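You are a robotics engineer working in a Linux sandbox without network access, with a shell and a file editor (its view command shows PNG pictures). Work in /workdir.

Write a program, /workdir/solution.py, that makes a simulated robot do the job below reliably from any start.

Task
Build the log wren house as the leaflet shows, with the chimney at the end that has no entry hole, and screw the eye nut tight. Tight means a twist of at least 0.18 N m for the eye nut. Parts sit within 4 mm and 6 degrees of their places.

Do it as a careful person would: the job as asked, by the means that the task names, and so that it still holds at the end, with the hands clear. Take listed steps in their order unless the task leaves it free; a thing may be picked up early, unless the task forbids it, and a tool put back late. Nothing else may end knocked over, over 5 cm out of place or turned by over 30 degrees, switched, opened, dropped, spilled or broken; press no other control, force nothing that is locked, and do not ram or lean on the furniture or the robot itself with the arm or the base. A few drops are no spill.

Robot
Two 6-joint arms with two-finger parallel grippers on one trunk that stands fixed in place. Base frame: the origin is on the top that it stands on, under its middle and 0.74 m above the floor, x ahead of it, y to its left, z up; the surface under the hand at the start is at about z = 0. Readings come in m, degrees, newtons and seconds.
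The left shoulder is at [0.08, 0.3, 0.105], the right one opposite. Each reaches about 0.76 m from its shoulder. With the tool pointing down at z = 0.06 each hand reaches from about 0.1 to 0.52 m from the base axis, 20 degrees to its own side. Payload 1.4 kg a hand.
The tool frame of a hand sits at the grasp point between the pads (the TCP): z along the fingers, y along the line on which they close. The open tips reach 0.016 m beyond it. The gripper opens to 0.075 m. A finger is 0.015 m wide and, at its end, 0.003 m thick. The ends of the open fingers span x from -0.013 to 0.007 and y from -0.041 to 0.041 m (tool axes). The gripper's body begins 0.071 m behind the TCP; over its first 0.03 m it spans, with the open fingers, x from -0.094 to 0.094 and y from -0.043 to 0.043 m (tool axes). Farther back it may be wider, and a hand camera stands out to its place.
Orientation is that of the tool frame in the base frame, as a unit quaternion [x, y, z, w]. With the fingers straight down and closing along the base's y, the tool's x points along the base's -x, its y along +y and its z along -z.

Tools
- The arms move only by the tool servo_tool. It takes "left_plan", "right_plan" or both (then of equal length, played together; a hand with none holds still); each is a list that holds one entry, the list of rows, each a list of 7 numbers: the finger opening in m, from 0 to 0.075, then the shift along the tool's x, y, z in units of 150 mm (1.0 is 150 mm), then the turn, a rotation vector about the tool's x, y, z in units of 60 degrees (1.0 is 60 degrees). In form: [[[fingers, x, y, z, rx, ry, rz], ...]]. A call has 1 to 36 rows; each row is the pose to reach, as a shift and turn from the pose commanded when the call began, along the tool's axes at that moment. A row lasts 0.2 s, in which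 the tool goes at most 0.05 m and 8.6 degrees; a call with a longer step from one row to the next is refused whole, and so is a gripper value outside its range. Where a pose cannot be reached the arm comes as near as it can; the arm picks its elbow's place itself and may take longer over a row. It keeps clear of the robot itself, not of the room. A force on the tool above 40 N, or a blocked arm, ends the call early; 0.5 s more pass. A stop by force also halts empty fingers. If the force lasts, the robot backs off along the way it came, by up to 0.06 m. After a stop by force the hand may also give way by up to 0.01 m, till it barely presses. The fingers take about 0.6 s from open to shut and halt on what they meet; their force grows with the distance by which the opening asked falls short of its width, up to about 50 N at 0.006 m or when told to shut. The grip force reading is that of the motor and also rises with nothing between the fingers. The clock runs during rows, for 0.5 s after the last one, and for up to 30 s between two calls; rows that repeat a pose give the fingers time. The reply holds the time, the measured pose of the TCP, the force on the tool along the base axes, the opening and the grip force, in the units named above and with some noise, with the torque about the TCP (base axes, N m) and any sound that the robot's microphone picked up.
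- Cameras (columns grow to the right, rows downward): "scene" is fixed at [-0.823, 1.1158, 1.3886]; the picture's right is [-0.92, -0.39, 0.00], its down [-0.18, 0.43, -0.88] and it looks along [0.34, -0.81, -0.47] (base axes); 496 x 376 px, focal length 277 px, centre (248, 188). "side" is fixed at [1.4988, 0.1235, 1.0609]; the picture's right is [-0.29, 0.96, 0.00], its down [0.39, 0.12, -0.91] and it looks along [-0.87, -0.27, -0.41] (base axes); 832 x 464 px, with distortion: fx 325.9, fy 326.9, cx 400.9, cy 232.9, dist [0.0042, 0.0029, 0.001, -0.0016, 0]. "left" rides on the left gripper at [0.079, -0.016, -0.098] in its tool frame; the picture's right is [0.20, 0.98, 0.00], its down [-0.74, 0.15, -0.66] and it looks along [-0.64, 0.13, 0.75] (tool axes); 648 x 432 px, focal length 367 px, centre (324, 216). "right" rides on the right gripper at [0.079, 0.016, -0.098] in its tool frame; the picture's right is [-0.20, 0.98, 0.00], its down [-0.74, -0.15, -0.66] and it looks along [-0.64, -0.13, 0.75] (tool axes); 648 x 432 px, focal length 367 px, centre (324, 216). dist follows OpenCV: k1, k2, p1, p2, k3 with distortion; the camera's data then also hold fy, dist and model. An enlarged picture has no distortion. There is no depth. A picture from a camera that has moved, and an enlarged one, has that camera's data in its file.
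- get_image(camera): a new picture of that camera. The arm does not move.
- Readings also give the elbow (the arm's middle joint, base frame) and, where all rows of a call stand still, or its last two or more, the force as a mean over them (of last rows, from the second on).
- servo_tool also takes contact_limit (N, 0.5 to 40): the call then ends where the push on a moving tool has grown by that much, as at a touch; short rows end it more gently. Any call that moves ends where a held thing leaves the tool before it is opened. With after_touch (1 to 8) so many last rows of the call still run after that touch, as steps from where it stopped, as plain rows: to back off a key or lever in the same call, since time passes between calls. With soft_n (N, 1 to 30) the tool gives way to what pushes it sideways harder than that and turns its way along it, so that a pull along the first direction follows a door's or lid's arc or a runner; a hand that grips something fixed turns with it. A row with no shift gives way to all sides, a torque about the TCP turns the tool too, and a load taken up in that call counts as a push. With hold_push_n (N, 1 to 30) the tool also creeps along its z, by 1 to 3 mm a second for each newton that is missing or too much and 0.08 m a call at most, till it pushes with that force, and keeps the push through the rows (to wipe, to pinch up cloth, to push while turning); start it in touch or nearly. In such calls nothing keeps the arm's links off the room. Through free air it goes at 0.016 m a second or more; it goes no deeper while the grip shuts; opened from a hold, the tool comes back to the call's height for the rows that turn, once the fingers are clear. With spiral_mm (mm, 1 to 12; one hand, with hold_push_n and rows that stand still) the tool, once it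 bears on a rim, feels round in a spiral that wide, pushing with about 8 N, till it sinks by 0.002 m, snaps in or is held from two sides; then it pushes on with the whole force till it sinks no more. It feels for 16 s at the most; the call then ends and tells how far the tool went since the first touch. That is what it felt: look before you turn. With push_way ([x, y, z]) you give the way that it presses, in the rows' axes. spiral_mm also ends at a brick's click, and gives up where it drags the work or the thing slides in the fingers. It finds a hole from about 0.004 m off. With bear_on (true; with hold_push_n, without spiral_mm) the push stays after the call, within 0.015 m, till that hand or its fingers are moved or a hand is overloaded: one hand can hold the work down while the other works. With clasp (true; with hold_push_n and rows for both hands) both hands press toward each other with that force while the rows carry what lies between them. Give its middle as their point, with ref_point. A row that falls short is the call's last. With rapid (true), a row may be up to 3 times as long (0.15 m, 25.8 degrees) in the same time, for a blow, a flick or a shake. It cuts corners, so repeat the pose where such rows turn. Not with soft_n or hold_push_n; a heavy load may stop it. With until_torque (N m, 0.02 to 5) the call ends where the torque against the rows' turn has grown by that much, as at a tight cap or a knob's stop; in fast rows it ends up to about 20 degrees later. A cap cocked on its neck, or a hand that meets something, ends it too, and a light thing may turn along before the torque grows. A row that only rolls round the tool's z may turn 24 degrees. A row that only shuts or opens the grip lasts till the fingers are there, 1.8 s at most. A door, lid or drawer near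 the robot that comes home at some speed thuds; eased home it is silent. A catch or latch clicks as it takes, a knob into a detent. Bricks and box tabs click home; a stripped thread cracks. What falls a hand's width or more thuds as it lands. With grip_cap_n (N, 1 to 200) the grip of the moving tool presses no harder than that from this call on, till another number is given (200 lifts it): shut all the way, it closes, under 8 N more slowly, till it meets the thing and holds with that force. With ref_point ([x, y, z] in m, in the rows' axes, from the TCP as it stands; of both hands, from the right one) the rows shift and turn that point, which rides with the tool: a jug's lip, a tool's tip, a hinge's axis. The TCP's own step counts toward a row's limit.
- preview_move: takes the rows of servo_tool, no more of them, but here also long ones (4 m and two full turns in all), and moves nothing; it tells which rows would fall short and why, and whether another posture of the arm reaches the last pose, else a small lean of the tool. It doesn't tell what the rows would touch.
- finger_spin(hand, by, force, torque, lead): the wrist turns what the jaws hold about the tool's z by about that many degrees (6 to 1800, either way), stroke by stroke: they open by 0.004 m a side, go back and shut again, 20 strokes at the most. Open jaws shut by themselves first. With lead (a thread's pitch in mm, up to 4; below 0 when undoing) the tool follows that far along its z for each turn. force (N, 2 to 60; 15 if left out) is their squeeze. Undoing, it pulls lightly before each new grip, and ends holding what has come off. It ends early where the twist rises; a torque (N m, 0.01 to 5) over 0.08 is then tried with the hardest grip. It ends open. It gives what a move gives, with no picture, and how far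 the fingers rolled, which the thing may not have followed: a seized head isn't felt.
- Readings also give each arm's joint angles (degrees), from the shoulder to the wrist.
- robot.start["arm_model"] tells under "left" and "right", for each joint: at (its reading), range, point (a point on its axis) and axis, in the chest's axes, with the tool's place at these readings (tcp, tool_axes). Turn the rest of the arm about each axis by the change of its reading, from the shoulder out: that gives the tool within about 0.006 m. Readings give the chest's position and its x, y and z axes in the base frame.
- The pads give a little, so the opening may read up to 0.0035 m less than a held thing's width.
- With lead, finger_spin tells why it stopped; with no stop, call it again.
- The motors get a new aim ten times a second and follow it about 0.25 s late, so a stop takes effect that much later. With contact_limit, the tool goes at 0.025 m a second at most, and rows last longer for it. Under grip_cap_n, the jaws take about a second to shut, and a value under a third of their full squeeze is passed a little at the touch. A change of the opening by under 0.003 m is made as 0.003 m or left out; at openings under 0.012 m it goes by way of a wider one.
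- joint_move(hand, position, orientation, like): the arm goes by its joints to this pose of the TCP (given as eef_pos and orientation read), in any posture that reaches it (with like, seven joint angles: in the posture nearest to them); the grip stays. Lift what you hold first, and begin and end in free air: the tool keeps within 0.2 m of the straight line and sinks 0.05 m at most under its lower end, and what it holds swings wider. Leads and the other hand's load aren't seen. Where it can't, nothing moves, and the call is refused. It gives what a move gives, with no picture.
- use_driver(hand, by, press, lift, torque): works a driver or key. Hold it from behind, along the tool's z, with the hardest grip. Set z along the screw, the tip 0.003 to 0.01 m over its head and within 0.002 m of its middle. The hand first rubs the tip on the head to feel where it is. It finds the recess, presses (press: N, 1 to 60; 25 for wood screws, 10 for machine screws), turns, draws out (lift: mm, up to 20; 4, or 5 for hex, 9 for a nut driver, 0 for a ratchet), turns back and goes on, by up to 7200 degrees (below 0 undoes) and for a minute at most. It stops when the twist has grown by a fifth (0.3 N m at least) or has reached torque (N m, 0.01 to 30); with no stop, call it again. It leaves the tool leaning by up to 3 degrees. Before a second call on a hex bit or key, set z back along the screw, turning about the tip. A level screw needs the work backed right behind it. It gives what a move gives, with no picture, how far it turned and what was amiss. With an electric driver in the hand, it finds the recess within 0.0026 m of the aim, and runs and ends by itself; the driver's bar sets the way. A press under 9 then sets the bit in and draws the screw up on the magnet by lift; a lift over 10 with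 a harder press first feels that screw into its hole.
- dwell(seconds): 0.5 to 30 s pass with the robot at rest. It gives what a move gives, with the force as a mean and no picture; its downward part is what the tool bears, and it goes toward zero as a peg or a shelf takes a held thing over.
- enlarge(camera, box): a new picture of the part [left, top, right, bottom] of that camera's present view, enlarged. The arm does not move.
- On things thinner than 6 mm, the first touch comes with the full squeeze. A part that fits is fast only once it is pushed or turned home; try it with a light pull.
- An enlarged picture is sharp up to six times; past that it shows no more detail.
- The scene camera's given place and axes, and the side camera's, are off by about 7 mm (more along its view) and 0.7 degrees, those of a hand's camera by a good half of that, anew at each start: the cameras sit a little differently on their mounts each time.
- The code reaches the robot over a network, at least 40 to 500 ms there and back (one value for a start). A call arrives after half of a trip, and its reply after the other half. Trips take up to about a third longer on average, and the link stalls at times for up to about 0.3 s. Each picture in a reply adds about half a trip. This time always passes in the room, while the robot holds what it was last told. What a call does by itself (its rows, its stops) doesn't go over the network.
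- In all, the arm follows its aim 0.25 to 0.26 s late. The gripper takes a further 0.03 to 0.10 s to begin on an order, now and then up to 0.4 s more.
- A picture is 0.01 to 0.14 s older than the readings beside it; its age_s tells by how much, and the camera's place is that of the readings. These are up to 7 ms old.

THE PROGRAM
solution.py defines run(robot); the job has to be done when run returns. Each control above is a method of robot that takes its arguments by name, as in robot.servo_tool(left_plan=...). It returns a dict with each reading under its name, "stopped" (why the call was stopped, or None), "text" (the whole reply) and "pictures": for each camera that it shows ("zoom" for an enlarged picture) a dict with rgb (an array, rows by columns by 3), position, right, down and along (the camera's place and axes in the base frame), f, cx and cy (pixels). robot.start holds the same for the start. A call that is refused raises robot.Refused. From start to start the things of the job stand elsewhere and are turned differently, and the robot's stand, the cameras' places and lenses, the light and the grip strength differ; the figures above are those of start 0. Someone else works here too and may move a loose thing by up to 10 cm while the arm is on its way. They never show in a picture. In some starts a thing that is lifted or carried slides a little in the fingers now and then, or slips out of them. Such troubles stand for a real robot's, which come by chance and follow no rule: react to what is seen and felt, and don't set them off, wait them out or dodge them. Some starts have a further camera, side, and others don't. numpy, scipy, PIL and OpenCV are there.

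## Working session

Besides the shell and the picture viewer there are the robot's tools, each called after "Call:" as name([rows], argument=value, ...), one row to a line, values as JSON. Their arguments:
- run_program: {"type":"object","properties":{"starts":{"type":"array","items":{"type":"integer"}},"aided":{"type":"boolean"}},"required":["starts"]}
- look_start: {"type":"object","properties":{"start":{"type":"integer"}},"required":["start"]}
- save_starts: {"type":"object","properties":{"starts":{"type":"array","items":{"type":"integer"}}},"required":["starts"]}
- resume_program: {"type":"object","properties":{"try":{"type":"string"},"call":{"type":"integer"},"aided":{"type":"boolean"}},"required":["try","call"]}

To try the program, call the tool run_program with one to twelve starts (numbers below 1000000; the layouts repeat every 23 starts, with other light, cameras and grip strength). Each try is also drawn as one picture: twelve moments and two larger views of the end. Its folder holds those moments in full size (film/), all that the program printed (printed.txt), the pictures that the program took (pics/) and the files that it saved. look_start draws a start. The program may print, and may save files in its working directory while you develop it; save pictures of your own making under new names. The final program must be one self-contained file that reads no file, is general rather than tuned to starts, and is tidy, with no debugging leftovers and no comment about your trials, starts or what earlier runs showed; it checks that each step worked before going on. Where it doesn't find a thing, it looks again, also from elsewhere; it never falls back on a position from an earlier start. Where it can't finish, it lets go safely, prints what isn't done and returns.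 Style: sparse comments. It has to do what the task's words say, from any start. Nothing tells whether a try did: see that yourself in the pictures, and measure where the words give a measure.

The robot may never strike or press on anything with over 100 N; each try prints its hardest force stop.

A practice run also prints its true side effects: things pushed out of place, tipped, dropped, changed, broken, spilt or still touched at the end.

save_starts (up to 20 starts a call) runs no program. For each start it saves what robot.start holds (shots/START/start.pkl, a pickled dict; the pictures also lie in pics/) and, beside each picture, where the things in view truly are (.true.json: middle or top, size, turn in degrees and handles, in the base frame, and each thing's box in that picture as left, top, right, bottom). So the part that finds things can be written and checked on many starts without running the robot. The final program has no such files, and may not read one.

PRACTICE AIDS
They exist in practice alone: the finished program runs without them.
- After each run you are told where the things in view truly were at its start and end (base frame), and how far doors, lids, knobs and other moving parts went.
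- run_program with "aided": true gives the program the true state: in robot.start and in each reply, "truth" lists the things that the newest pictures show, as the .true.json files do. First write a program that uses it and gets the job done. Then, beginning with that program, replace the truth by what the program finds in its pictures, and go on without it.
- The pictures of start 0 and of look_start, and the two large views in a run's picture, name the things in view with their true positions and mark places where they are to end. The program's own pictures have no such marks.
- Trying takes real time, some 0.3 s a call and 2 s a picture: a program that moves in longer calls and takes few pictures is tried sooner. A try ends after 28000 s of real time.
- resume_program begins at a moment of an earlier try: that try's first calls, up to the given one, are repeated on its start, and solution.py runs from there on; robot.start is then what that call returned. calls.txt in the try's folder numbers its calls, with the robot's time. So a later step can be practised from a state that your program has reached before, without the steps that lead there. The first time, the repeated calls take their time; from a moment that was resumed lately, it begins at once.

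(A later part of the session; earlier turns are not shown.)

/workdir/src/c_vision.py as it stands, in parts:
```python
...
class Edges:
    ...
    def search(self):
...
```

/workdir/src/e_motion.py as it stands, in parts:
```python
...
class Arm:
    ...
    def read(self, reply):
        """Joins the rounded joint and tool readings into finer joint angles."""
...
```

View /workdir/v/a.png

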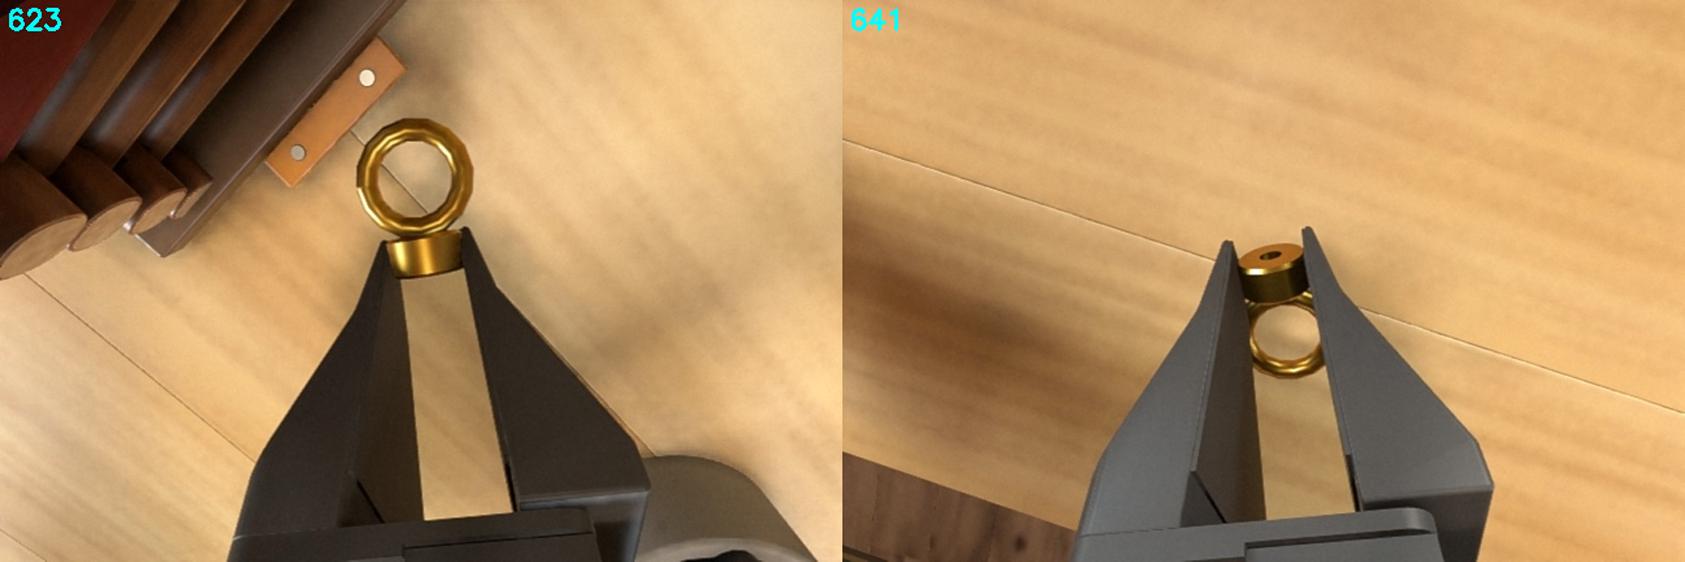

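```bash
cd /workdir; python - <<'E'
import glob,re,numpy as np
for d in sorted(glob.glob('runs/02[67]*')):
    L=open(d+'/log.txt').read().split('\n');held=False;first=False
    for l in L:
        if ' grip ' in l:held=True;first=True;continue
        if 'PLAN' in l or 'PLACED' in l:held=False
        m=re.search(r'fit (\w+) ([\d.]+) d=\[([^\]]*)\] \[([^\]]*)\]',l)
        if m and held:
            t=np.array(m[3].split(),float);r=np.array(m[4].split(),float)
            if np.abs(t).max()>2.6 or np.abs(r).max()>3 or float(m[2])<.5:print(d[5:],'first' if first else '',l[:80])
            first=False
E
grep -B3 -A6 "left the tool" runs/027_start1/log.txt | cut -c1-200 | head -30; grep -h -E "^\[(792|799|803|784) .* fit" runs/031_start2/log.txt | cut -c1-100; tail -3 runs/027_start1/calls.txt | cut -c1-300;  tail -2 runs/027_start10/calls.txt | cut -c1-300
```

```text
026_start0 first [136 238s]  fit log 0.83 d=[ 0.97 -0.45  2.8 ] [-0.01 -0.18 -0.01] |
026_start0  [193 315s]  fit log 0.65 d=[1.78 0.64 3.88] [-0.91 -2.24  0.61] | marks 0.78 [-0
026_start13 first [222 379s]  fit log 0.84 d=[-4.93 -0.34  1.03] [-0.03  0.18 -0.27] |
026_start4  [366 603s]  fit log 0.78 d=[ 0.09 -0.07  0.66] [ 0.21  3.48 -0.13] | marks 0.43 
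026_start4  [372 612s]  fit log 0.75 d=[-0.35  0.03  0.09] [ 0.35  3.82 -0.09] | marks 0.45 
026_start4  [378 621s]  fit log 0.76 d=[-0.21  0.1   0.22] [ 0.38  3.63 -0.03] | marks 0.44 
026_start4  [396 647s]  fit log 0.72 d=[-0.31 -0.35  0.55] [0.29 3.41 0.56] | marks 0.45 [-0
026_start4  [402 655s]  fit log 0.79 d=[-0.02 -0.35  2.75] [0.07 0.54 0.22] | marks 0.45 [-0
026_start4  [410 665s]  fit log 0.78 d=[-0.43 -0.23  0.99] [0.12 3.03 0.26] | marks 0.48 [-0
027_start10 first [472 909s]  fit entry 0.84 d=[-1.78 -0.1   3.16] [-0.42  0.21 -0.27] |
027_start7  [198 337s]  fit log 0.68 d=[ 0.48 -0.77  3.  ] [ 0.73 -0.11 -1.08] | marks 0.74 
[187 356s] PLAN 5 log [0.32 0.23 0.01] left [11.  0.  7.] lean 0.00 roll 0.00 [388.15  23.91  50.49] [-43.73  39.97  65.    72.43  -0.93  43.64]
[193 375s]  fit log 0.80 d=[-0.19 -0.02 -0.04] [ 0.   -0.04  0.26] log 0.72 d=[ 0.03 -0.02  0.12] [ 0.05 -0.01 -0.54] |0.78 0.78
[197 382s] grip log 20.20 [ 0.97  0.31 -0.18]
[198 384s] STOPPED servo_tool stopped in row 6 (left hand): the held thing left the tool; the commanded pose is now the measured one
[198 384s] SETBACK stopped in row 6 (left hand): the held thing left the tool; the commanded pose is now the measured one
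[198 384s] Traceback (most recent call last):
  File "solution.py", line 6, in run
    job=Hands(robot);job.survey();checkpoint(job);build(job,18)
                                                  ~~~~~^^^^^^^^
  File "/workdir/dev/mech.py", line 5, in build
    try:job.advance()
--
    ~~~~~~~~~^^^^^^^^^^^^^^^^^^^^^^^^^^^^^^^^^^^^^^^^^^^^^^
  File "/workdir/src/e_motion.py", line 150, in play
    raise Setback(reply["stopped"] or "the arm fell short")
lib.Setback: stopped in row 6 (left hand): the held thing left the tool; the commanded pose is now the measured one

[784 1350s]  fit nut 0.75 d=[-0.02 -0.1  -0.43] [-0.04  0.68  7.16] | marks 0.17 [-0.1  -0.03  0.01 
[792 1376s]  fit nut 0.49 d=[ 0.02 -0.62 -0.05] [-1.22 -0.1   3.73] | marks 0.17 [-0.23 -0.05 -0.05 
[799 1390s]  fit nut 0.46 d=[ 0.76 -0.04  0.29] [-0.72 -2.35 -4.92] | marks 0.13 [-0.12 -0.07 -0.1  
[803 1393s]  fit nut 0.43 d=[ 0.14  0.06 -0.09] [ 0.64 -0.62  1.35] | marks 0.13 [-0.07 -0.01 -0.06 
196 380.8 s servo_tool
197 382.1 s servo_tool
198 384.2 s servo_tool
475 918.2 s joint_move
476 922.5 s servo_tool
```

```bash
cd /workdir; ls; wc -l src/*.py dev/*.py; cat solution.py; ls runs | tail -20
```

```text
dev
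pics
runs
shots
solution.py
src
start0
v
   158 src/a_geo.py
   256 src/b_shapes.py
   342 src/c_vision.py
   151 src/d_detect.py
   251 src/e_motion.py
    65 src/f_look.py
   222 src/f_survey.py
   311 src/g_task.py
    59 dev/boot.py
    27 dev/cal.py
    73 dev/dimfit.py
     6 dev/ed.py
    26 dev/fake.py
    56 dev/fitkin.py
    24 dev/gen2.py
    32 dev/genviews.py
    31 dev/genviews2.py
    56 dev/kin.py
    17 dev/kin0.py
    72 dev/lib.py
    21 dev/mech.py
    64 dev/nut1.py
    67 dev/nut2.py
    40 dev/nut3.py
    15 dev/plane.py
    12 dev/plot.py
    78 dev/sfm.py
    17 dev/sheet.py
     8 dev/show.py
    15 dev/sum.py
     6 dev/t1.py
    25 dev/t10.py
    12 dev/t11.py
    35 dev/t12.py
    12 dev/t13.py
    11 dev/t14.py
    12 dev/t15.py
    17 dev/t16.py
     7 dev/t17.py
    14 dev/t18.py
    26 dev/t19.py
    27 dev/t2.py
    15 dev/t20.py
    20 dev/t21.py
    26 dev/t22.py
    15 dev/t23.py
     9 dev/t24.py
    10 dev/t25.py
    18 dev/t26.py
    18 dev/t27.py
    14 dev/t28.py
    20 dev/t29.py
    19 dev/t3.py
     3 dev/t30.py
    17 dev/t31.py
    11 dev/t32.py
     5 dev/t33.py
    15 dev/t34.py
     7 dev/t35.py
     4 dev/t36.py
    14 dev/t4.py
    30 dev/t5.py
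    42 dev/t6.py
    28 dev/t7.py
    14 dev/t8.py
    36 dev/t9.py
    25 dev/truecam.py
  3211 total
import sys;sys.path.insert(0,'/workdir/dev')
from nut3 import *
def run(robot):
    begin(robot)
    try:
        job=restore('031_start2',785);experiment(job)
    except Exception: say(traceback.format_exc())
019_start0
020_start0
021_start13
022_start13
023_start13
024_start13
025_start13
026_start0
026_start13
026_start2
026_start4
027_start1
027_start10
027_start2
027_start7
028_start2
029_start2
030_start2
031_start2
032_start2
```

```bash
cd /workdir; cat src/a_geo.py src/b_shapes.py
```

```text
"""Builds the log wren house with two arms, guided by their hand cameras."""
import copy
import itertools
import math
from functools import partial

import cv2
import numpy as np
from scipy.linalg import block_diag
from scipy.spatial import ConvexHull
from scipy.spatial.transform import Rotation

MM = 0.001
DEG = math.pi / 180
EX, EY, EZ = np.eye(3)
DOWN = np.diag([-1.0, 1.0, -1.0])


# ---------------------------------------------------------------- geometry

def rot(v):
    return cv2.Rodrigues(np.array(v, float))[0]


def rotvec(R):
    return Rotation.from_matrix(R[:3, :3]).as_rotvec()


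def about(axis, angle):
    """Rotation about a coordinate axis, for one angle or a stack of them."""
    c, s = np.cos(angle), np.sin(angle)
    R, i, j = np.zeros(np.shape(angle) + (3, 3)), (axis + 1) % 3, (axis + 2) % 3
    R[..., axis, axis], R[..., i, i], R[..., j, j], R[..., j, i], R[..., i, j] = 1, c, c, s, -s
    return R


def frame(R=np.eye(3), t=(0, 0, 0)):
    T = np.zeros(np.broadcast_shapes(np.shape(R)[:-2], np.shape(t)[:-1]) + (4, 4))
    T[..., :3, :3], T[..., :3, 3], T[..., 3, 3] = R, t, 1
    return T


def shift(*t):
    return frame(t=t if len(t) == 3 else t[0])


def turn(v):
    return frame(rot(v))


def inv(T):
    return frame(T[:3, :3].T, -T[:3, :3].T @ T[:3, 3])


def put(T, points):
    """Points moved by a pose; a stack of poses gives a stack of results."""
    t = T[..., :3, 3] if np.ndim(points) == 1 or T.ndim == 2 else T[..., None, :3, 3]
    return np.asarray(points) @ np.swapaxes(T[..., :3, :3], -1, -2) + t


def unit(v):
    v = np.asarray(v, float)
    return v / np.maximum(np.linalg.norm(v, axis=-1, keepdims=True), 1e-12)


def norm(v):
    return np.linalg.norm(v, axis=-1)


def cross(a, b):
    return np.stack([a[..., 1] * b[..., 2] - a[..., 2] * b[..., 1],
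                     a[..., 2] * b[..., 0] - a[..., 0] * b[..., 2],
                     a[..., 0] * b[..., 1] - a[..., 1] * b[..., 0]], -1)


def wrap(a, period=2 * math.pi):
    return (a + period / 2) % period - period / 2


def yaw_of(T):
    return math.atan2(T[1, 0], T[0, 0])


def flat(x, y, yaw, z=0.0):
    return frame(about(2, yaw), np.stack(np.broadcast_arrays(x, y, z), -1))


def blend(A, B, t):
    R = rot(t * rotvec(B[:3, :3] @ A[:3, :3].T)) @ A[:3, :3]
    return frame(R, A[:3, 3] + t * (B[:3, 3] - A[:3, 3]))


def gap(A, B):
    return norm(A[:3, 3] - B[:3, 3]), norm(rotvec(A[:3, :3] @ B[:3, :3].T))


def twists(T):
    """Base-frame twists of small shifts along and turns about the axes of T."""
    R = T[:3, :3]
    return np.block([[R, cross(T[:3, 3], R.T).T], [np.zeros((3, 3)), R]])


# ---------------------------------------------------------------- kinematics

UPPER, FORE, FORE_UP, WRIST = 0.264, 0.245, 0.060, 0.074
TCP_FROM_WRIST = np.array([0.044, 0.0, 0.1662])
TOOL_AHEAD = np.array([[0, 0, 1], [0, 1, 0], [-1, 0, 0]], float)


def joint_limits(side):
    base = (-173, 148) if side > 0 else (-148, 173)
    return np.array([base, (-88, 118), (2, 175), (-88, 88), (-88, 88), (-118, 118)]).T * DEG


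def forward(side, q):
    """Tool pose, and a point and the axis of each joint."""
    q = np.moveaxis(q, -1, 0)
    R1 = about(2, q[0])
    R3 = R1 @ about(1, q[1] + q[2] - math.pi / 2)
    R4 = R3 @ about(1, q[3])
    R5 = R4 @ about(2, q[4])
    R = R5 @ about(0, q[5]) @ TOOL_AHEAD
    p1 = R1[..., 2] * 0.105 + (0.06, 0.3 * side, 0)
    p2 = p1 + R1[..., 0] * 0.02
    p3 = p2 + UPPER * (R1 @ about(1, q[1]))[..., 2]
    p4 = p3 + R3 @ (FORE, 0, FORE_UP)
    p5 = p4 + WRIST * R4[..., 0]
    axes = np.stack([R1[..., 2], R1[..., 1], R1[..., 1], R1[..., 1], R4[..., 2], R5[..., 0]], -2)
    return frame(R, p5 + R @ TCP_FROM_WRIST), np.stack([p1, p2, p3, p4, p5, p5], -2), axes


def inverse(side, T):
    """Joint angles for one tool pose or a stack of them; NaN where out of reach."""
    R = T[..., :3, :3]
    w = T[..., :3, 3] - R @ TCP_FROM_WRIST - (0.06, 0.3 * side, 0.105)
    q1 = np.arctan2(w[..., 1], w[..., 0])
    c, s = np.cos(q1), np.sin(q1)
    out = R[..., 0, 2] * c + R[..., 1, 2] * s
    across = R[..., 1, :] * c[..., None] - R[..., 0, :] * s[..., None]
    pitch = wrap(np.arctan2(-R[..., 2, 2], out) - 1) + 1
    q5 = np.arcsin(np.clip(across[..., 2], -1, 1))
    q6 = np.arctan2(across[..., 0], across[..., 1])
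    r = np.hypot(w[..., 0], w[..., 1]) - 0.02 - WRIST * np.cos(pitch)
    z = w[..., 2] + WRIST * np.sin(pitch)
    d, fore = np.hypot(r, z), math.hypot(FORE, FORE_UP)
    with np.errstate(invalid="ignore"):
        q2 = np.arctan2(r, z) - np.arccos((UPPER ** 2 + d * d - fore ** 2) / (2 * UPPER * d))
        q3 = np.arccos((d * d - UPPER ** 2 - fore ** 2) / (2 * UPPER * fore)) + math.atan2(FORE_UP, FORE)
    return np.stack([q1, q2, q3, pitch - q2 - q3 + math.pi / 2, q5, q6], -1)


def leeway(side, q):
    """Angle left to the nearest joint limit; the elbow is kept off its straight line."""
    low, high = joint_limits(side)
    low[2] = 24 * DEG
    return np.nan_to_num(np.minimum(q - low, high - q).min(-1), nan=-1.0)


# ---------------------------------------------------------------- shapes of the parts

class Shape:
    """Convex pieces and marked lines (mm), sampled along their edges."""

    def __init__(self, pieces, marks=(), step=2.0):
        self.pieces = [np.array(p, float) * MM for p in pieces]
        self.planes, edges = [], []
        for k, V in enumerate(self.pieces):
            hull = ConvexHull(V)
            eq = hull.equations
            self.planes.append(eq[np.unique(eq.round(5) + 0.0, axis=0, return_index=True)[1]])
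            for i, corners in enumerate(hull.simplices):
                for n, j in enumerate(hull.neighbors[i]):
                    if j > i and eq[i, :3] @ eq[j, :3] < 0.99999:
                        edges.append((*V[np.delete(corners, n)], eq[i, :3], eq[j, :3], k))
        for line, normal in marks:
            line = np.array(line, float) * MM
            edges += [(a, b, unit(normal), unit(normal), -1) for a, b in zip(line, line[1:])]
        a, b, n1, n2, owner = map(np.array, zip(*edges))
        count = np.ceil(norm(b - a) / (step * MM) - 1e-6).astype(int)
        e = np.repeat(np.arange(len(a)), count)
        t = np.concatenate([(np.arange(n) + 0.5) / n for n in count])
        points = a[e] + t[:, None] * (b - a)[e]
        keep = np.ones(len(e), bool)
        for k, planes in enumerate(self.planes):
            buried = (points @ planes[:, :3].T + planes[:, 3]).max(1) < 2e-5
            keep &= ~buried | (owner[e] == k) | (owner[e] < 0)
        e = e[keep]
        self.points, self.along, self.n1, self.n2 = points[keep], unit(b - a)[e], n1[e], n2[e]
        self.crease = ((n1 * n2).sum(1) < 0.55)[e] | (owner[e] < 0)
        self.length = (norm(b - a) / count)[e]
        self.corners = np.vstack(self.pieces)
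        self.low, self.high = self.corners.min(0), self.corners.max(0)
        self.middle = (self.low + self.high) / 2
        self.radius, self.long = norm(self.corners - self.middle).max(), np.eye(3)[np.argmax(self.high - self.low)]
        self.balls = self.points[np.unique((self.points / (9 * MM)).round(), axis=0, return_index=True)[1]]
        self.bounds = np.c_[np.r_[np.eye(3), -np.eye(3)], np.r_[-self.high, self.low]]
        random = np.random.default_rng(0)
        some = np.searchsorted(np.cumsum(self.length), (np.arange(64) + random.random(64)) / 64 * self.length.sum())
        centres = np.array([p.mean(0) for p in self.pieces])[np.maximum(owner[e][some], 0)]
        skin, outward = self.points[some], unit(self.n1 + self.n2)[some]
        core = skin - 1.2 * MM * outward + (centres - skin) * 0.7 * random.random((64, 1)) ** 3
        self.probes = np.r_[core, skin + 7 * MM * outward]

    def distance(self, points, within):
        """Lower bound of each point's distance, tight for those within the given ones; negative inside."""
        d = np.abs(points - self.middle) - (self.high - self.low) / 2
        d = norm(np.maximum(d, 0)) + np.minimum(d.max(-1), 0)
        near = d < within
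        if near.any():
            exact = np.min([(points[near] @ p[:, :3].T + p[:, 3]).max(-1) for p in self.planes], axis=0)
            d[near] = np.maximum(d[near], exact)
        return d


def box(x, y, z):
    spans = [(-v / 2, v / 2) if np.isscalar(v) else v for v in (x, y, z)]
    return np.array(list(itertools.product(*spans)), float)


def circle(radius, n=16):
    t = np.arange(n + 1) * 2 * math.pi / n
    return radius * np.c_[np.cos(t), np.sin(t)]


def prism(outline, axis, *levels):
    return np.vstack([np.insert(np.array(outline, float), axis, v, axis=1) for v in levels])


def lathe(*rings):
    return np.vstack([prism(circle(r)[:-1], 2, z) for r, z in rings])


def square(side):
    return side / 2 * np.array([(-1, -1), (1, -1), (1, 1), (-1, 1), (-1, -1)])


DIM = dict(
    log_l=80, log_w=10.35, log_h=10.55, log_e=2.42, notch_c=55, notch_w=22.5, floor=5.35,
    base_x=84.65, base_y=84.55, base_z=14.9, sill_z=16.6, sill_c=55, rod_r=2.8, rod_z=180, washer=8,
    cleat_l=59.4, cleat_w=13.7, cleat_z=7.5, cleat_x=85.9, cleat_y=85.9,
    gable_l=79.6, gable_t=10.25, eave=12.4, apex=68.25, gable_n=5.5, gable_c=55, gable_w=22.5,
    peg_s=59.2, peg_r=3.05, peg_l=11.2, entry_z=30.7, entry_r=13.9,
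    roof_l=90, roof_w=52.55, roof_t=5.6, handle_l=79.4, handle_w=13.5, handle_z=21.5, handle_y=0,
    hole_c=55.1, hole_y=0, hole_r=3.9,
    ridge_l=92.7, ridge_w=20.6, ridge_h=19.1, ridge_v=12.6, ridge_f=18.3, ridge_r=3.7, stub_x=58, stub_w=9.7,
    stub_z=31, chimney_w=24.3, chimney_h=33.3, flue=11.2,
    collar_r=10.5, collar_h=10.9, ring_z=26.45, ring_r=13.45, wire=3.1,
    fz0=14, fz1=-12.4, fz2=-38, fz3=-54.6, fx0=6.3, fx4=6.6, fb0=-4.3, fb1=-30.3, fb2=-50, fi0=-0.4, fi4=3.6,
    fo0=2.9, fo1=7.5, fo2=18.1, fo3=25)


def log_pieces(d, bottom=None):
    def outline(z):
        y = d["log_w"] * np.maximum(1 - np.abs(z / d["log_h"]) ** d["log_e"], 0) ** (1 / d["log_e"])
        return np.r_[np.c_[y, z], np.c_[-y, z]]
    half = np.r_[0.45 * d["floor"], d["floor"], d["log_h"] * np.array([0.68, 0.82, 0.92, 0.98, 1.0])]
    z = np.r_[0.0, half, -half] if bottom is None else np.r_[half, bottom]
    full, band = outline(z), outline(z[np.abs(z) <= d["floor"]])
    inner, outer = d["notch_c"] - d["notch_w"] / 2, d["notch_c"] + d["notch_w"] / 2
    pieces, marks, w = [prism(full, 0, -inner, inner)], [], outline(half[1:2])[0, 0]
    for s in (1, -1):
        pieces += [prism(band, 0, s * inner, s * outer), prism(full, 0, s * outer, s * d["log_l"])]
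        for x, up in itertools.product((inner, outer), (1, -1) if bottom is None else (1,)):
            marks.append(([(s * x, -w, up * d["floor"]), (s * x, w, up * d["floor"])], EZ * up))
    return pieces, marks


def base_pieces(d):
    pieces = [box(2 * d["base_x"], 2 * d["base_y"], (0, d["base_z"])),
              lathe((d["rod_r"], d["base_z"]), (d["rod_r"], d["rod_z"] - 1.5), (d["rod_r"] - 1, d["rod_z"]))]
    marks = [(prism(circle(d["washer"]), 2, d["base_z"] + 1), EZ)]
    for s in (1, -1):
        at = np.array([0, s * d["sill_c"], d["sill_z"]])
        sill, lines = log_pieces(d, bottom=d["base_z"] - d["sill_z"])
        pieces += [p + at for p in sill]
        marks += [(line + at, normal) for line, normal in lines]
    return pieces, marks


def plate_pieces(d):
    return base_pieces(d)[0][:1] + cleat_pieces(d)[0], []


def cleat_pieces(d):
    out, z = np.array([0, d["cleat_w"]]), (0, d["cleat_z"])
    return [p for s in (1, -1) for p in (box(s * (d["cleat_x"] + out), d["cleat_l"], z),
                                         box(d["cleat_l"], s * (d["cleat_y"] + out), z))], []


def gable_pieces(d, entry):
    end, n, t = d["gable_l"], d["gable_n"], d["gable_t"]
    inner, outer = d["gable_c"] - d["gable_w"] / 2, d["gable_c"] + d["gable_w"] / 2
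    slope = math.atan2(d["apex"] - d["eave"], end)
    pieces = [prism([(-end, n), (end, n), (end, d["eave"]), (0, d["apex"]), (-end, d["eave"])], 1, -t, t),
              box(2 * inner, 2 * t, (0, n))]
    marks = []
    for s in (1, -1):
        peg = lathe((d["peg_r"], 0), (d["peg_r"], d["peg_l"] - 0.8), (d["peg_r"] - 0.8, d["peg_l"]))
        pieces += [box((s * outer, s * end), 2 * t, (0, n)),
                   (peg + EX * s * d["peg_s"]) @ rot(EY * s * slope).T + EZ * d["apex"]]
        if entry:
            marks.append((prism(circle(d["entry_r"], 24) + (0, d["entry_z"]), 1, s * t), EY * s))
    return pieces, marks


def roof_pieces(d):
    w, z = d["handle_w"] / 2, d["handle_z"]
    section = np.array([(s * y, h) for s in (1, -1) for y, h in ((w, d["roof_t"]), (w, z - 2), (w - 2, z))])
    handle = prism(section + (d["handle_y"], 0), 0, -d["handle_l"] / 2, d["handle_l"] / 2)
    holes = [(prism(circle(d["hole_r"]) + (s * d["hole_c"], d["hole_y"]), 2, d["roof_t"]), EZ) for s in (1, -1)]
    return [box(2 * d["roof_l"], 2 * d["roof_w"], (0, d["roof_t"])), handle], holes


def ridge_pieces(d):
    w, h = d["ridge_w"], d["ridge_h"]
    halves = [prism([(0, d["ridge_v"]), (s * d["ridge_f"], 0), (s * w, 0), (s * w, h), (0, h)],
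                    0, -d["ridge_l"], d["ridge_l"]) for s in (1, -1)]
    stub = box(d["stub_w"], d["stub_w"], (h, d["stub_z"])) + EX * d["stub_x"]
    return halves + [stub], [(prism(circle(d["ridge_r"]), 2, h), EZ)]


def chimney_pieces(d):
    w, h = d["chimney_w"], d["chimney_h"]
    return [box(w, w, (0, h))], [(prism(square(d["flue"]), 2, z), EZ * s) for z, s in ((0, -1), (h, 1))]


def nut_pieces(d):
    r, h = d["collar_r"], d["collar_h"]
    wire = circle(d["wire"], 12)[:-1]
    hoops = [np.c_[c * (d["ring_r"] + wire[:, 0]), wire[:, 1], d["ring_z"] + s * (d["ring_r"] + wire[:, 0])]
             for c, s in circle(1)]
    collar = lathe((r - 0.8, 0), (r, 0.8), (r, h - 0.8), (r - 0.8, h))
    return [collar] + [np.r_[a, b] for a, b in zip(hoops, hoops[1:])], [(prism(circle(3.3), 2, 0), -EZ)]


def finger_pieces(d, side):
    def section(z, back, outer):
        t = (d["fz0"] - z) / 78
        front, inner = d["fx0"] + t * (d["fx4"] - d["fx0"]), d["fi0"] + t * (d["fi4"] - d["fi0"])
        return box((back, front), (side * inner, side * outer), (z, z))
    levels = [section(d["fz0"], d["fb0"], d["fo0"]), section(d["fz1"], d["fb1"], d["fo1"]),
              section(d["fz2"], d["fb2"], d["fo2"]), section(d["fz3"], -94, d["fo3"]), section(-62, -94, d["fo3"])]
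    return [np.r_[a, b] for a, b in zip(levels, levels[1:])], []


def robot_pieces(d):
    mast = [lathe((24, 0), (24, 700)), lathe((58, 0), (58, 22))]
    return mast + [box((-40, 48), (s * 205, s * 395), (0, 22)) + EX * 60 for s in (1, -1)], []


def leaflet_pieces(d, back):
    return [prism([(0, 0), (back, 0), (168, 261), (168, 262)], 1, -206, 206)], []


def unseen_pieces(d):
    """Where things may stand before the table has been looked at."""
    return [box((0, 750), 940, (0, 60)), box((260, 360), 100, (0, 185)), box((570, 800), 600, (0, 270))], []


BUILD = dict(leaflet=lambda d: leaflet_pieces(d, 1), easel=lambda d: leaflet_pieces(d, 300),
             board=lambda d: (roof_pieces(d)[0][:1], []), unseen=unseen_pieces, palm=lambda d: ([box((-95, 10), 128, (-86, -61))], []), stand=robot_pieces,
             finger1=lambda d: finger_pieces(d, 1), finger2=lambda d: finger_pieces(d, -1),
             log=log_pieces, base=base_pieces, plate=plate_pieces, cleats=cleat_pieces, roof=roof_pieces, ridge=ridge_pieces,
             plain=lambda d: gable_pieces(d, False), entry=lambda d: gable_pieces(d, True),
             chimney=chimney_pieces, nut=nut_pieces,
             rodless=lambda d: ([p for k, p in enumerate(base_pieces(d)[0]) if k != 1], []),
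             stud=lambda d: ([lathe((d["rod_r"], -14), (d["rod_r"], -1.5), (d["rod_r"] - 1, 0))], []))
SHAPES = {kind: Shape(*build(DIM), step=1.0 if kind in ("nut", "chimney", "stud") else 2.0)
          for kind, build in BUILD.items()}


def finger_balls():
    balls = []
    for z in (14.2, 10, 5, 0, -6, -12, -19, -27, -37, -50):
        back, inner, outer = (np.interp(z, (-55, -38, -12, 14), v) for v in (
            (-94, -52, -30.5, -4.5), (3, 2, 1, 0), (25, 18, 7.5, 3)))
        r = (outer - inner) / 2 + 0.3
        count = int((7 - back) / max(5, 1.6 * r)) + 1
        balls += [(x, (inner + outer) / 2, z, r) for x in np.linspace(back + r, 7 - r, count)]
    return np.array(balls) * MM


FINGER_BALLS = finger_balls()
PALM_BALLS = np.array([(x, y, -74, 14) for x in np.linspace(-84, -3, 6) for y in (-31, -10, 10, 31)]) * MM
WRIST_BALLS = np.array([(-44, 0, z, 31) for z in (-100, -130, -160, -185)] + [(-80, 0, -95, 19), (85, -16, -108, 17)]
                       + [(x, -0.15 * x - 3, 0.1 * x - 118, 7) for x in range(-8, 70, 12)]) * MM


def hand_balls(opening):
    finger = FINGER_BALLS + (0, opening / 2, 0, 0)
    return np.r_[finger, finger * (1, -1, 1, 1), PALM_BALLS]


def fold_gap(side, T, points):
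    """How far the hand is from where the robot's own guard halts it before its shoulder and upper arm."""
    shoulder, elbow = points[:, 1], points[:, 2]
    core = np.stack([shoulder - 0.05 * EZ] + [shoulder + t * (elbow - shoulder) for t in (0, 0.15, 0.3, 0.45)], 1)
    core = (core - T[:, None, :3, 3]) @ T[:, :3, :3] / MM
    boxes = ((-81, -61, -200), (5, 61, -47)), ((-5, -43, -60), (5, 43, 11))
    gaps = [norm(core - np.clip(core, *b)) for b in boxes] + [norm(core - (81, -16 * side, -108)) - 17]
    return (np.min(gaps, axis=0) - (50, 54, 53, 45, 50)).min(1) * MM


def arm_balls(side, T, points, axes):
    """Centres and radii of balls that cover an arm behind its fingers."""
    shoulder, elbow, wrist, hand = (points[..., k, :] for k in (1, 2, 3, 4))
    motor = hand + 0.062 * axes[..., 4, :]
    links = [(motor, 0.04), (motor + 0.3 * (wrist - hand), 0.042), (wrist, 0.043), (elbow, 0.06)]
    links += [(elbow + t * (wrist - elbow), 0.044) for t in (0.2, 0.4, 0.6, 0.8)]
    links += [(shoulder + t * (elbow - shoulder), 0.05) for t in (0.3, 0.55, 0.8)]
    centres = np.concatenate([put(T, WRIST_BALLS[:, :3] * (1, side, 1)), np.stack([c for c, _ in links], -2)], -2)
    return centres, np.r_[WRIST_BALLS[:, 3], [r for _, r in links]]
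```

```bash
cd /workdir; cat src/c_vision.py
```

```text
# ---------------------------------------------------------------- poses as unknowns

class Var:
    """Unknown numbers with a Gaussian prior."""

    def __init__(self, sigma, mean=None):
        self.info = np.diag(np.array(sigma, float) ** -2)
        self.mean = np.zeros(len(sigma)) if mean is None else np.array(mean, float)
        self.x, self.covariance = self.mean.copy(), np.linalg.inv(self.info)

    def commit(self):
        self.mean, self.info = self.x.copy(), np.linalg.inv(self.covariance)


def nudge(x):
    return frame(rot(x[3:]), x[:3])


class ArmModel:
    """How the true hand and its camera differ from the readings: joint zeros, sag, foot and mount."""
    UNITS = np.r_[[DEG] * 12, [MM] * 3, [DEG] * 3, [MM] * 3, [DEG] * 3]
    USUAL = np.r_[0, 0.5, 0, 1, 0, 0, 0, 0.9, 0.7, 2.9, 3.7, 0, 7, 0, -1, 0, -1, 0, np.zeros(6)]
    SPREAD = np.r_[0.8, 0.7, 0.5, 2, 1.7, 3.5, 0.01, 0.4, 0.4, 0.8, 0.8, 0.01, 12, 8, 2, 0.3, 0.5, 0.01,
                   4, 4, 4, 0.3, 0.3, 0.3]

    def __init__(self, side):
        self.side, self.foot = side, shift(0.06, 0.3 * side, 0)
        right, along = unit([0.2030 * side, 0.9792, 0]), unit([-0.6430, 0.1333 * side, 0.7542])
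        self.camera = frame(np.c_[right, np.cross(along, right), along], (0.0786, -0.0163 * side, -0.098))
        self.var = Var(self.SPREAD * self.UNITS, self.USUAL * self.UNITS)
        # With the fingers down, the grasp point is read to within a few millimetres.
        for x, y in ((0.25, 0.1), (0.42, 0.1), (0.25, 0.4), (0.42, 0.4)):
            T = frame(DOWN, (x, y * side, 0.06))
            J = Stance(self, inverse(side, T), 0).state()[1][self.var]
            J = (J[:3] + np.cross(J[3:].T, T[:3, 3]).T) / (np.array([[4], [7], [2.5]]) * MM)
            self.var.info += J.T @ J

    def bend(self, q):
        """Each joint's lever under the hand's weight, and its error."""
        T, points, axes = forward(self.side, q)
        lever = -cross(axes, put(T, (-0.03, 0, -0.09))[..., None, :] - points)[..., 2]
        return lever, np.array([0, 0, 0, 0.1, 0.09, 0]) * DEG * np.tanh(lever / 0.013)

    def stand(self):
        return self.foot @ nudge(self.var.x[12:18]) @ inv(self.foot)

    def error(self, q):
        lever, play = self.bend(q)
        return self.var.x[:6] + self.var.x[6:12] * lever + play

    def chain(self, q, error=None):
        B = self.stand()
        T, points, axes = forward(self.side, q + (self.error(q) if error is None else error))
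        return B @ T, put(B, points), axes @ B[:3, :3].T

    def joints(self, T):
        """Readings at which the true tool stands at T."""
        q = inverse(self.side, inv(self.stand()) @ T)
        return q - self.error(q - self.var.x[:6])

    def eye(self):
        return self.camera @ nudge(self.var.x[18:])


class Stance:
    """One arm at rest at given readings."""

    def __init__(self, model, q, opening, slack=0.1):
        self.model, self.q, self.opening = model, q, opening
        self.slack = Var(np.array([1, 0.7, 0.7, 1, 1, 1]) * slack * DEG)
        self.lever, self.play = model.bend(q)

    def chain(self):
        x = self.model.var.x
        return self.model.chain(self.q, x[:6] + x[6:12] * self.lever + self.play + self.slack.x)

    def state(self):
        T, points, axes = self.chain()
        J = np.r_[cross(points, axes).T, axes.T]
        return T, {self.model.var: np.c_[J, J * self.lever, twists(self.model.foot), np.zeros((6, 6))], self.slack: J}

    def camera(self):
        T, links = self.state()
        T = T @ self.model.eye()
        links[self.model.var][:, 18:] = twists(T)
        return T, links


class Body:
    """A part; its pose is given in the base frame, or in the tool frame of the arm that holds it."""

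    def __init__(self, kind, pose, holder=None):
        self.kind, self.shape, self.holder = kind, SHAPES[kind], holder
        self.set(pose)

    def set(self, pose, shift_mm=0.01, turn_deg=0.01):
        self.origin = pose.copy()
        self.var = Var(np.r_[np.ones(3) * shift_mm * MM, np.ones(3) * turn_deg * DEG])

    def loosen(self, shift_mm, turn_deg):
        self.set(self.pose, shift_mm, turn_deg)

    def slide(self, shift_mm, tilt_deg=0.3):
        """Lets it shift and turn on the table, however it lies."""
        self.loosen([shift_mm, shift_mm, 0.3], [tilt_deg, tilt_deg, shift_mm * MM / self.shape.radius / DEG])
        R = block_diag(self.origin[:3, :3], self.origin[:3, :3])
        self.var.info = R.T @ self.var.info @ R

    def pinch(self, shift_mm, turn_deg):
        """Lets it slide and turn between the pads of a hand."""
        self.loosen([shift_mm, 0.8, shift_mm], [0.6, turn_deg, 1.0])
        R = block_diag(self.origin[:3, :3], self.origin[:3, :3])
        self.var.info = R.T @ self.var.info @ R

    @property
    def pose(self):
        return self.origin @ nudge(self.var.x)

    def state(self, stances):
        T, links = (np.eye(4), {}) if self.holder is None else stances[self.holder].state()
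        T = T @ self.pose
        return T, {**links, self.var: twists(T)}


class Finger(Body):
    def __init__(self, holder, sign):
        super().__init__("finger1" if sign > 0 else "finger2", np.eye(4), holder)
        self.sign = sign

    def state(self, stances):
        T, links = stances[self.holder].state()
        return T @ shift(0, self.sign * stances[self.holder].opening / 2, 0), links


# ---------------------------------------------------------------- fitting edges

class View:
    """A hand camera's picture, with the stances of both arms."""

    def __init__(self, picture, side, stances):
        picture = picture or dict(rgb=None, f=366.9, cx=324, cy=216)
        self.rgb, self.side, self.stances = picture["rgb"], side, stances
        self.f, self.centre = picture["f"], np.array([picture["cx"], picture["cy"]]) - 0.5
        self.size = np.array((648, 432) if self.rgb is None else self.rgb.shape[1::-1])

    def camera(self):
        return self.stances[self.side].camera()

    def project(self, C, points):
        local = (points - C[:3, 3]) @ C[:3, :3]
        depth = np.where(local[..., 2:] > 0.01, local[..., 2:], np.nan)
        return np.nan_to_num(local[..., :2] / depth * self.f + self.centre, nan=-1e4), local

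    def within(self, uv, margin=2):
        return ((uv > margin) & (uv < self.size - 1 - margin)).all(-1)

    def sample(self, uv):
        return cv2.remap(self.rgb, uv.astype(np.float32), None, cv2.INTER_LINEAR, borderMode=cv2.BORDER_REPLICATE)


def pierces(planes, points, eye, grow):
    """Which of the sight lines from the points to the eye pass through a convex piece."""
    a = points @ planes[:, :3].T + planes[:, 3] - grow
    b = planes[:, :3] @ eye + planes[:, 3] - grow
    t = a / np.where(np.abs(a - b) < 1e-12, 1e-12, a - b)
    enter = np.where(a > 0, np.where(b > 0, 2.0, t), 0.0).max(1)
    leave = np.where((a <= 0) & (b > 0), t, 1.0).min(1)
    return enter < leave


class Blockers:
    """What may hide an edge in a view: the bodies, both hands and the other arm."""

    def __init__(self, view, bodies):
        self.eye = view.camera()[0][:3, 3]
        solids = [(b.shape, b.state(view.stances)[0], -0.15 * MM) for b in bodies]
        balls = [(0.06, 0.3 * side, z, 0.05) for side in (1, -1) for z in (0.04, 0.11)]
        for side, stance in view.stances.items():
            T, points, axes = stance.chain()
            solids.append((SHAPES["palm"], T, 0.0))
            if not any(isinstance(b, Finger) for b in bodies):
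                solids += [(f.shape, f.state(view.stances)[0], 1.2 * MM) for f in (Finger(side, 1), Finger(side, -1))]
            balls += list(np.column_stack(arm_balls(side, T, points, axes))[-4 if side == view.side else 0:])
        self.centres, self.radii = np.array(balls)[:, :3], np.array(balls)[:, 3]
        solids.append((SHAPES["stand"], np.eye(4), 0.0))
        self.solids = [(shape, inv(T), grow) for shape, T, grow in solids]

    def hide(self, points):
        ray = points - self.eye
        to_ball = self.centres - self.eye
        t = np.clip(ray @ to_ball.T / (ray * ray).sum(1, keepdims=True), 0, 1)
        out = (norm(t[..., None] * ray[:, None] - to_ball) < self.radii + 3 * MM).any(1)
        for shape, Ti, grow in self.solids:
            p, e = put(Ti, points), put(Ti, self.eye)
            near = np.flatnonzero(pierces(shape.bounds, p, e, max(grow, 0)) & ~out)
            for planes in shape.planes:
                if len(near):
                    hit = pierces(planes, p[near], e, grow)
                    out[near[hit]] = True
                    near = near[~hit]
        return out


class Edges:
    """The visible edge points of one body in one view, and the picture's edges near them."""

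    def __init__(self, view, body, blockers, reach, limit=400):
        self.view, self.body = view, body
        shape, T, C = body.shape, body.state(view.stances)[0], view.camera()[0]
        sight = unit(put(inv(T), C[:3, 3]) - shape.points)
        f1, f2 = (sight * shape.n1).sum(1), (sight * shape.n2).sum(1)
        rim = f1 * f2 < 0
        i = np.flatnonzero(rim | (shape.crease & (np.minimum(f1, f2) > 0.12)))
        world = put(T, shape.points[i])
        uv, local = view.project(C, world)
        ok = view.within(uv, 4)
        if ok.any():
            ok[ok] = ~blockers.hide(world[ok])
        i, uv, local = i[ok], uv[ok], local[ok]
        d = shape.along[i] @ (C[:3, :3].T @ T[:3, :3]).T
        tangent = d[:, :2] - local[:, :2] * d[:, 2:] / local[:, 2:]
        pixels = norm(tangent) * shape.length[i] * view.f / local[:, 2]
        share = np.minimum(pixels / max(4.0, pixels.sum() / limit), 1) * (norm(tangent) > 0.15)
        ok = np.diff(np.floor(np.r_[0, np.cumsum(share)] + 1e-6)) > 0
        self.index, self.uv, self.tangent = i[ok], uv[ok], unit(tangent[ok])
        self.points, self.rim, self.count = shape.points[self.index], rim[self.index], int(ok.sum())
        self.normal = self.tangent[:, ::-1] * (1, -1)
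        if self.count:
            self.scale = view.f / np.median(local[ok, 2])
            self.reach = int(np.clip(reach * self.scale, 3, 60))
            self.search()

    def search(self):
        steps = np.arange(-self.reach - 4, self.reach + 5)
        grid = self.uv[:, None] + steps[None, :, None] * self.normal[:, None]
        rgb = np.mean([self.view.sample(grid + k * self.tangent[:, None]) for k in (-2, -1, 0, 1, 2)], axis=0)
        colour = np.log(rgb + 12) @ np.array([[0.3, 2.5, 0], [0.55, -2.5, 1.2], [0.15, 0, -1.2]])
        slope = (colour[:, 2:] - colour[:, :-2]) / 2
        size = norm(slope)
        sharp = norm(slope[:, 3:-3] - 0.35 * (slope[:, 6:] + slope[:, :-6]))
        left, mid, right = size[:, 2:-4], size[:, 3:-3], size[:, 4:-2]
        peak = (mid >= left) & (mid > right) & self.view.within(grid[:, 4:-4], 1)
        strength = np.where(peak, np.minimum(sharp, mid), 0)
        best = np.argsort(-strength, axis=1)[:, :5]
        place = steps[4:-4] + 0.5 * (left - right) / np.minimum(left - 2 * mid + right, -1e-9)
        self.found = np.take_along_axis(place, best, 1)
        strength = np.take_along_axis(strength, best, 1)
        self.weight = strength ** 2 / (strength ** 2 + 0.03 ** 2)
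        self.weight *= np.sqrt(strength / np.maximum(strength[:, :1], 1e-6))

    def linear(self, T, C):
        """Each point's present offset along its normal (pixels) and its gradient by the body's twist."""
        world = put(T, self.points)
        uv, local = self.view.project(C, world)
        g = np.c_[self.normal, -(self.normal * local[:, :2]).sum(1) / local[:, 2]] * self.view.f / local[:, 2:]
        g = g @ C[:3, :3].T
        return ((uv - self.uv) * self.normal).sum(1), np.c_[g, cross(world, g)]

    def match(self, offset, sigma):
        miss = self.found - offset[:, None]
        w = self.weight * np.exp(-0.5 * (miss / sigma) ** 2)
        total = w.sum(1)
        return (w * miss).sum(1) / np.maximum(total, 1e-9), total / (total + 0.15)

    def agreement(self, sigma=1.2):
        offset = self.linear(self.body.state(self.view.stances)[0], self.view.camera()[0])[0]
        return (self.weight * np.exp(-0.5 * ((self.found - offset[:, None]) / sigma) ** 2)).max(1)


def linearise(edges, columns, size):
    cameras, out = {}, []
    for e in edges:
        if e.view not in cameras:
            cameras[e.view] = e.view.camera()
        C, moves_camera = cameras[e.view]
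        T, moves_body = e.body.state(e.view.stances)
        A = np.zeros((6, size))
        for links, sign in ((moves_body, 1), (moves_camera, -1)):
            for var, J in links.items():
                if var in columns:
                    A[:, columns[var]] += sign * J
        out.append((e, *e.linear(T, C), A))
    return out


def fit(views, bodies, free, others=(), reaches=(3.0, 1.2)):
    """Moves the free unknowns until the bodies' edges lie on those of the pictures."""
    ends = np.cumsum([len(v.x) for v in free])
    columns = {v: slice(end - len(v.x), end) for v, end in zip(free, ends)}
    prior, mean = block_diag(*[v.info for v in free]), np.concatenate([v.mean for v in free])
    edges = []
    for reach in reaches:
        edges = []
        for view in views:
            blockers = Blockers(view, [*bodies, *others])
            edges += [e for e in (Edges(view, b, blockers, reach * MM) for b in bodies) if e.count > 3]
        for part in (0.5, 0.4, 0.3, 0.22, 0.15, 0.1, 0.07, 0.0):
            x = np.concatenate([v.x for v in free])
            H, g = prior.copy(), prior @ (mean - x)
            for e, offset, J, A in linearise(edges, columns, ends[-1]):
                sigma = max(0.8, 0.2 * MM * e.scale, part * e.reach)
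                miss, w = e.match(offset, sigma)
                w = w / (2 * max(1.0, 0.5 * sigma)) ** 2
                used = np.flatnonzero(A.any(0))
                A = A[:, used]
                H[np.ix_(used, used)] += A.T @ ((J.T * w) @ J) @ A
                g[used] += A.T @ (J.T @ (w * miss))
            step = np.linalg.solve(H, g)
            for v in free:
                v.x = v.x + step[columns[v]]
    covariance = np.linalg.inv(H)
    for v in free:
        v.covariance = covariance[columns[v], columns[v]]
    return edges



def agreement(edges, body=None):
    """The share of a body's outline, or of all, that the pictures bear out."""
    return np.concatenate([e.agreement() for e in edges if body in (e.body, None)] + [np.zeros(12)]).mean()


def support(edges, body):
    """Like the agreement, but the short edges of a long part count as much as the long ones."""
    own = [e for e in edges if e.body is body]
    if not own:
        return 0.0
    agreed = np.concatenate([e.agreement() for e in own])
    lengthwise = np.concatenate([np.abs(body.shape.along[e.index] @ body.shape.long) > 0.7 for e in own])
    return math.sqrt(np.prod([agreed[group].sum() / (group.sum() + 5) for group in (lengthwise, ~lengthwise)]))


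def slipped(views, body, others, reach):
    """The other pose along the body's length at which its short edges show best."""
    steps, scores = np.linspace(-reach, reach, 81), 0.0
    for view in views:
        e, T = Edges(view, body, Blockers(view, [body, *others]), reach), body.state(view.stances)[0]
        if e.count:
            offset, J = e.linear(T, view.camera()[0])
            miss = e.found - (offset + steps[:, None] * (J[:, :3] @ T[:3, :3] @ body.shape.long))[..., None]
            scores += (e.weight * np.exp(-0.5 * (miss / max(1.5, MM * e.scale)) ** 2)).max(2).sum(1)
    return body.pose @ shift(steps[np.argmax(scores * (np.abs(steps) > 4 * MM))] * body.shape.long)
```

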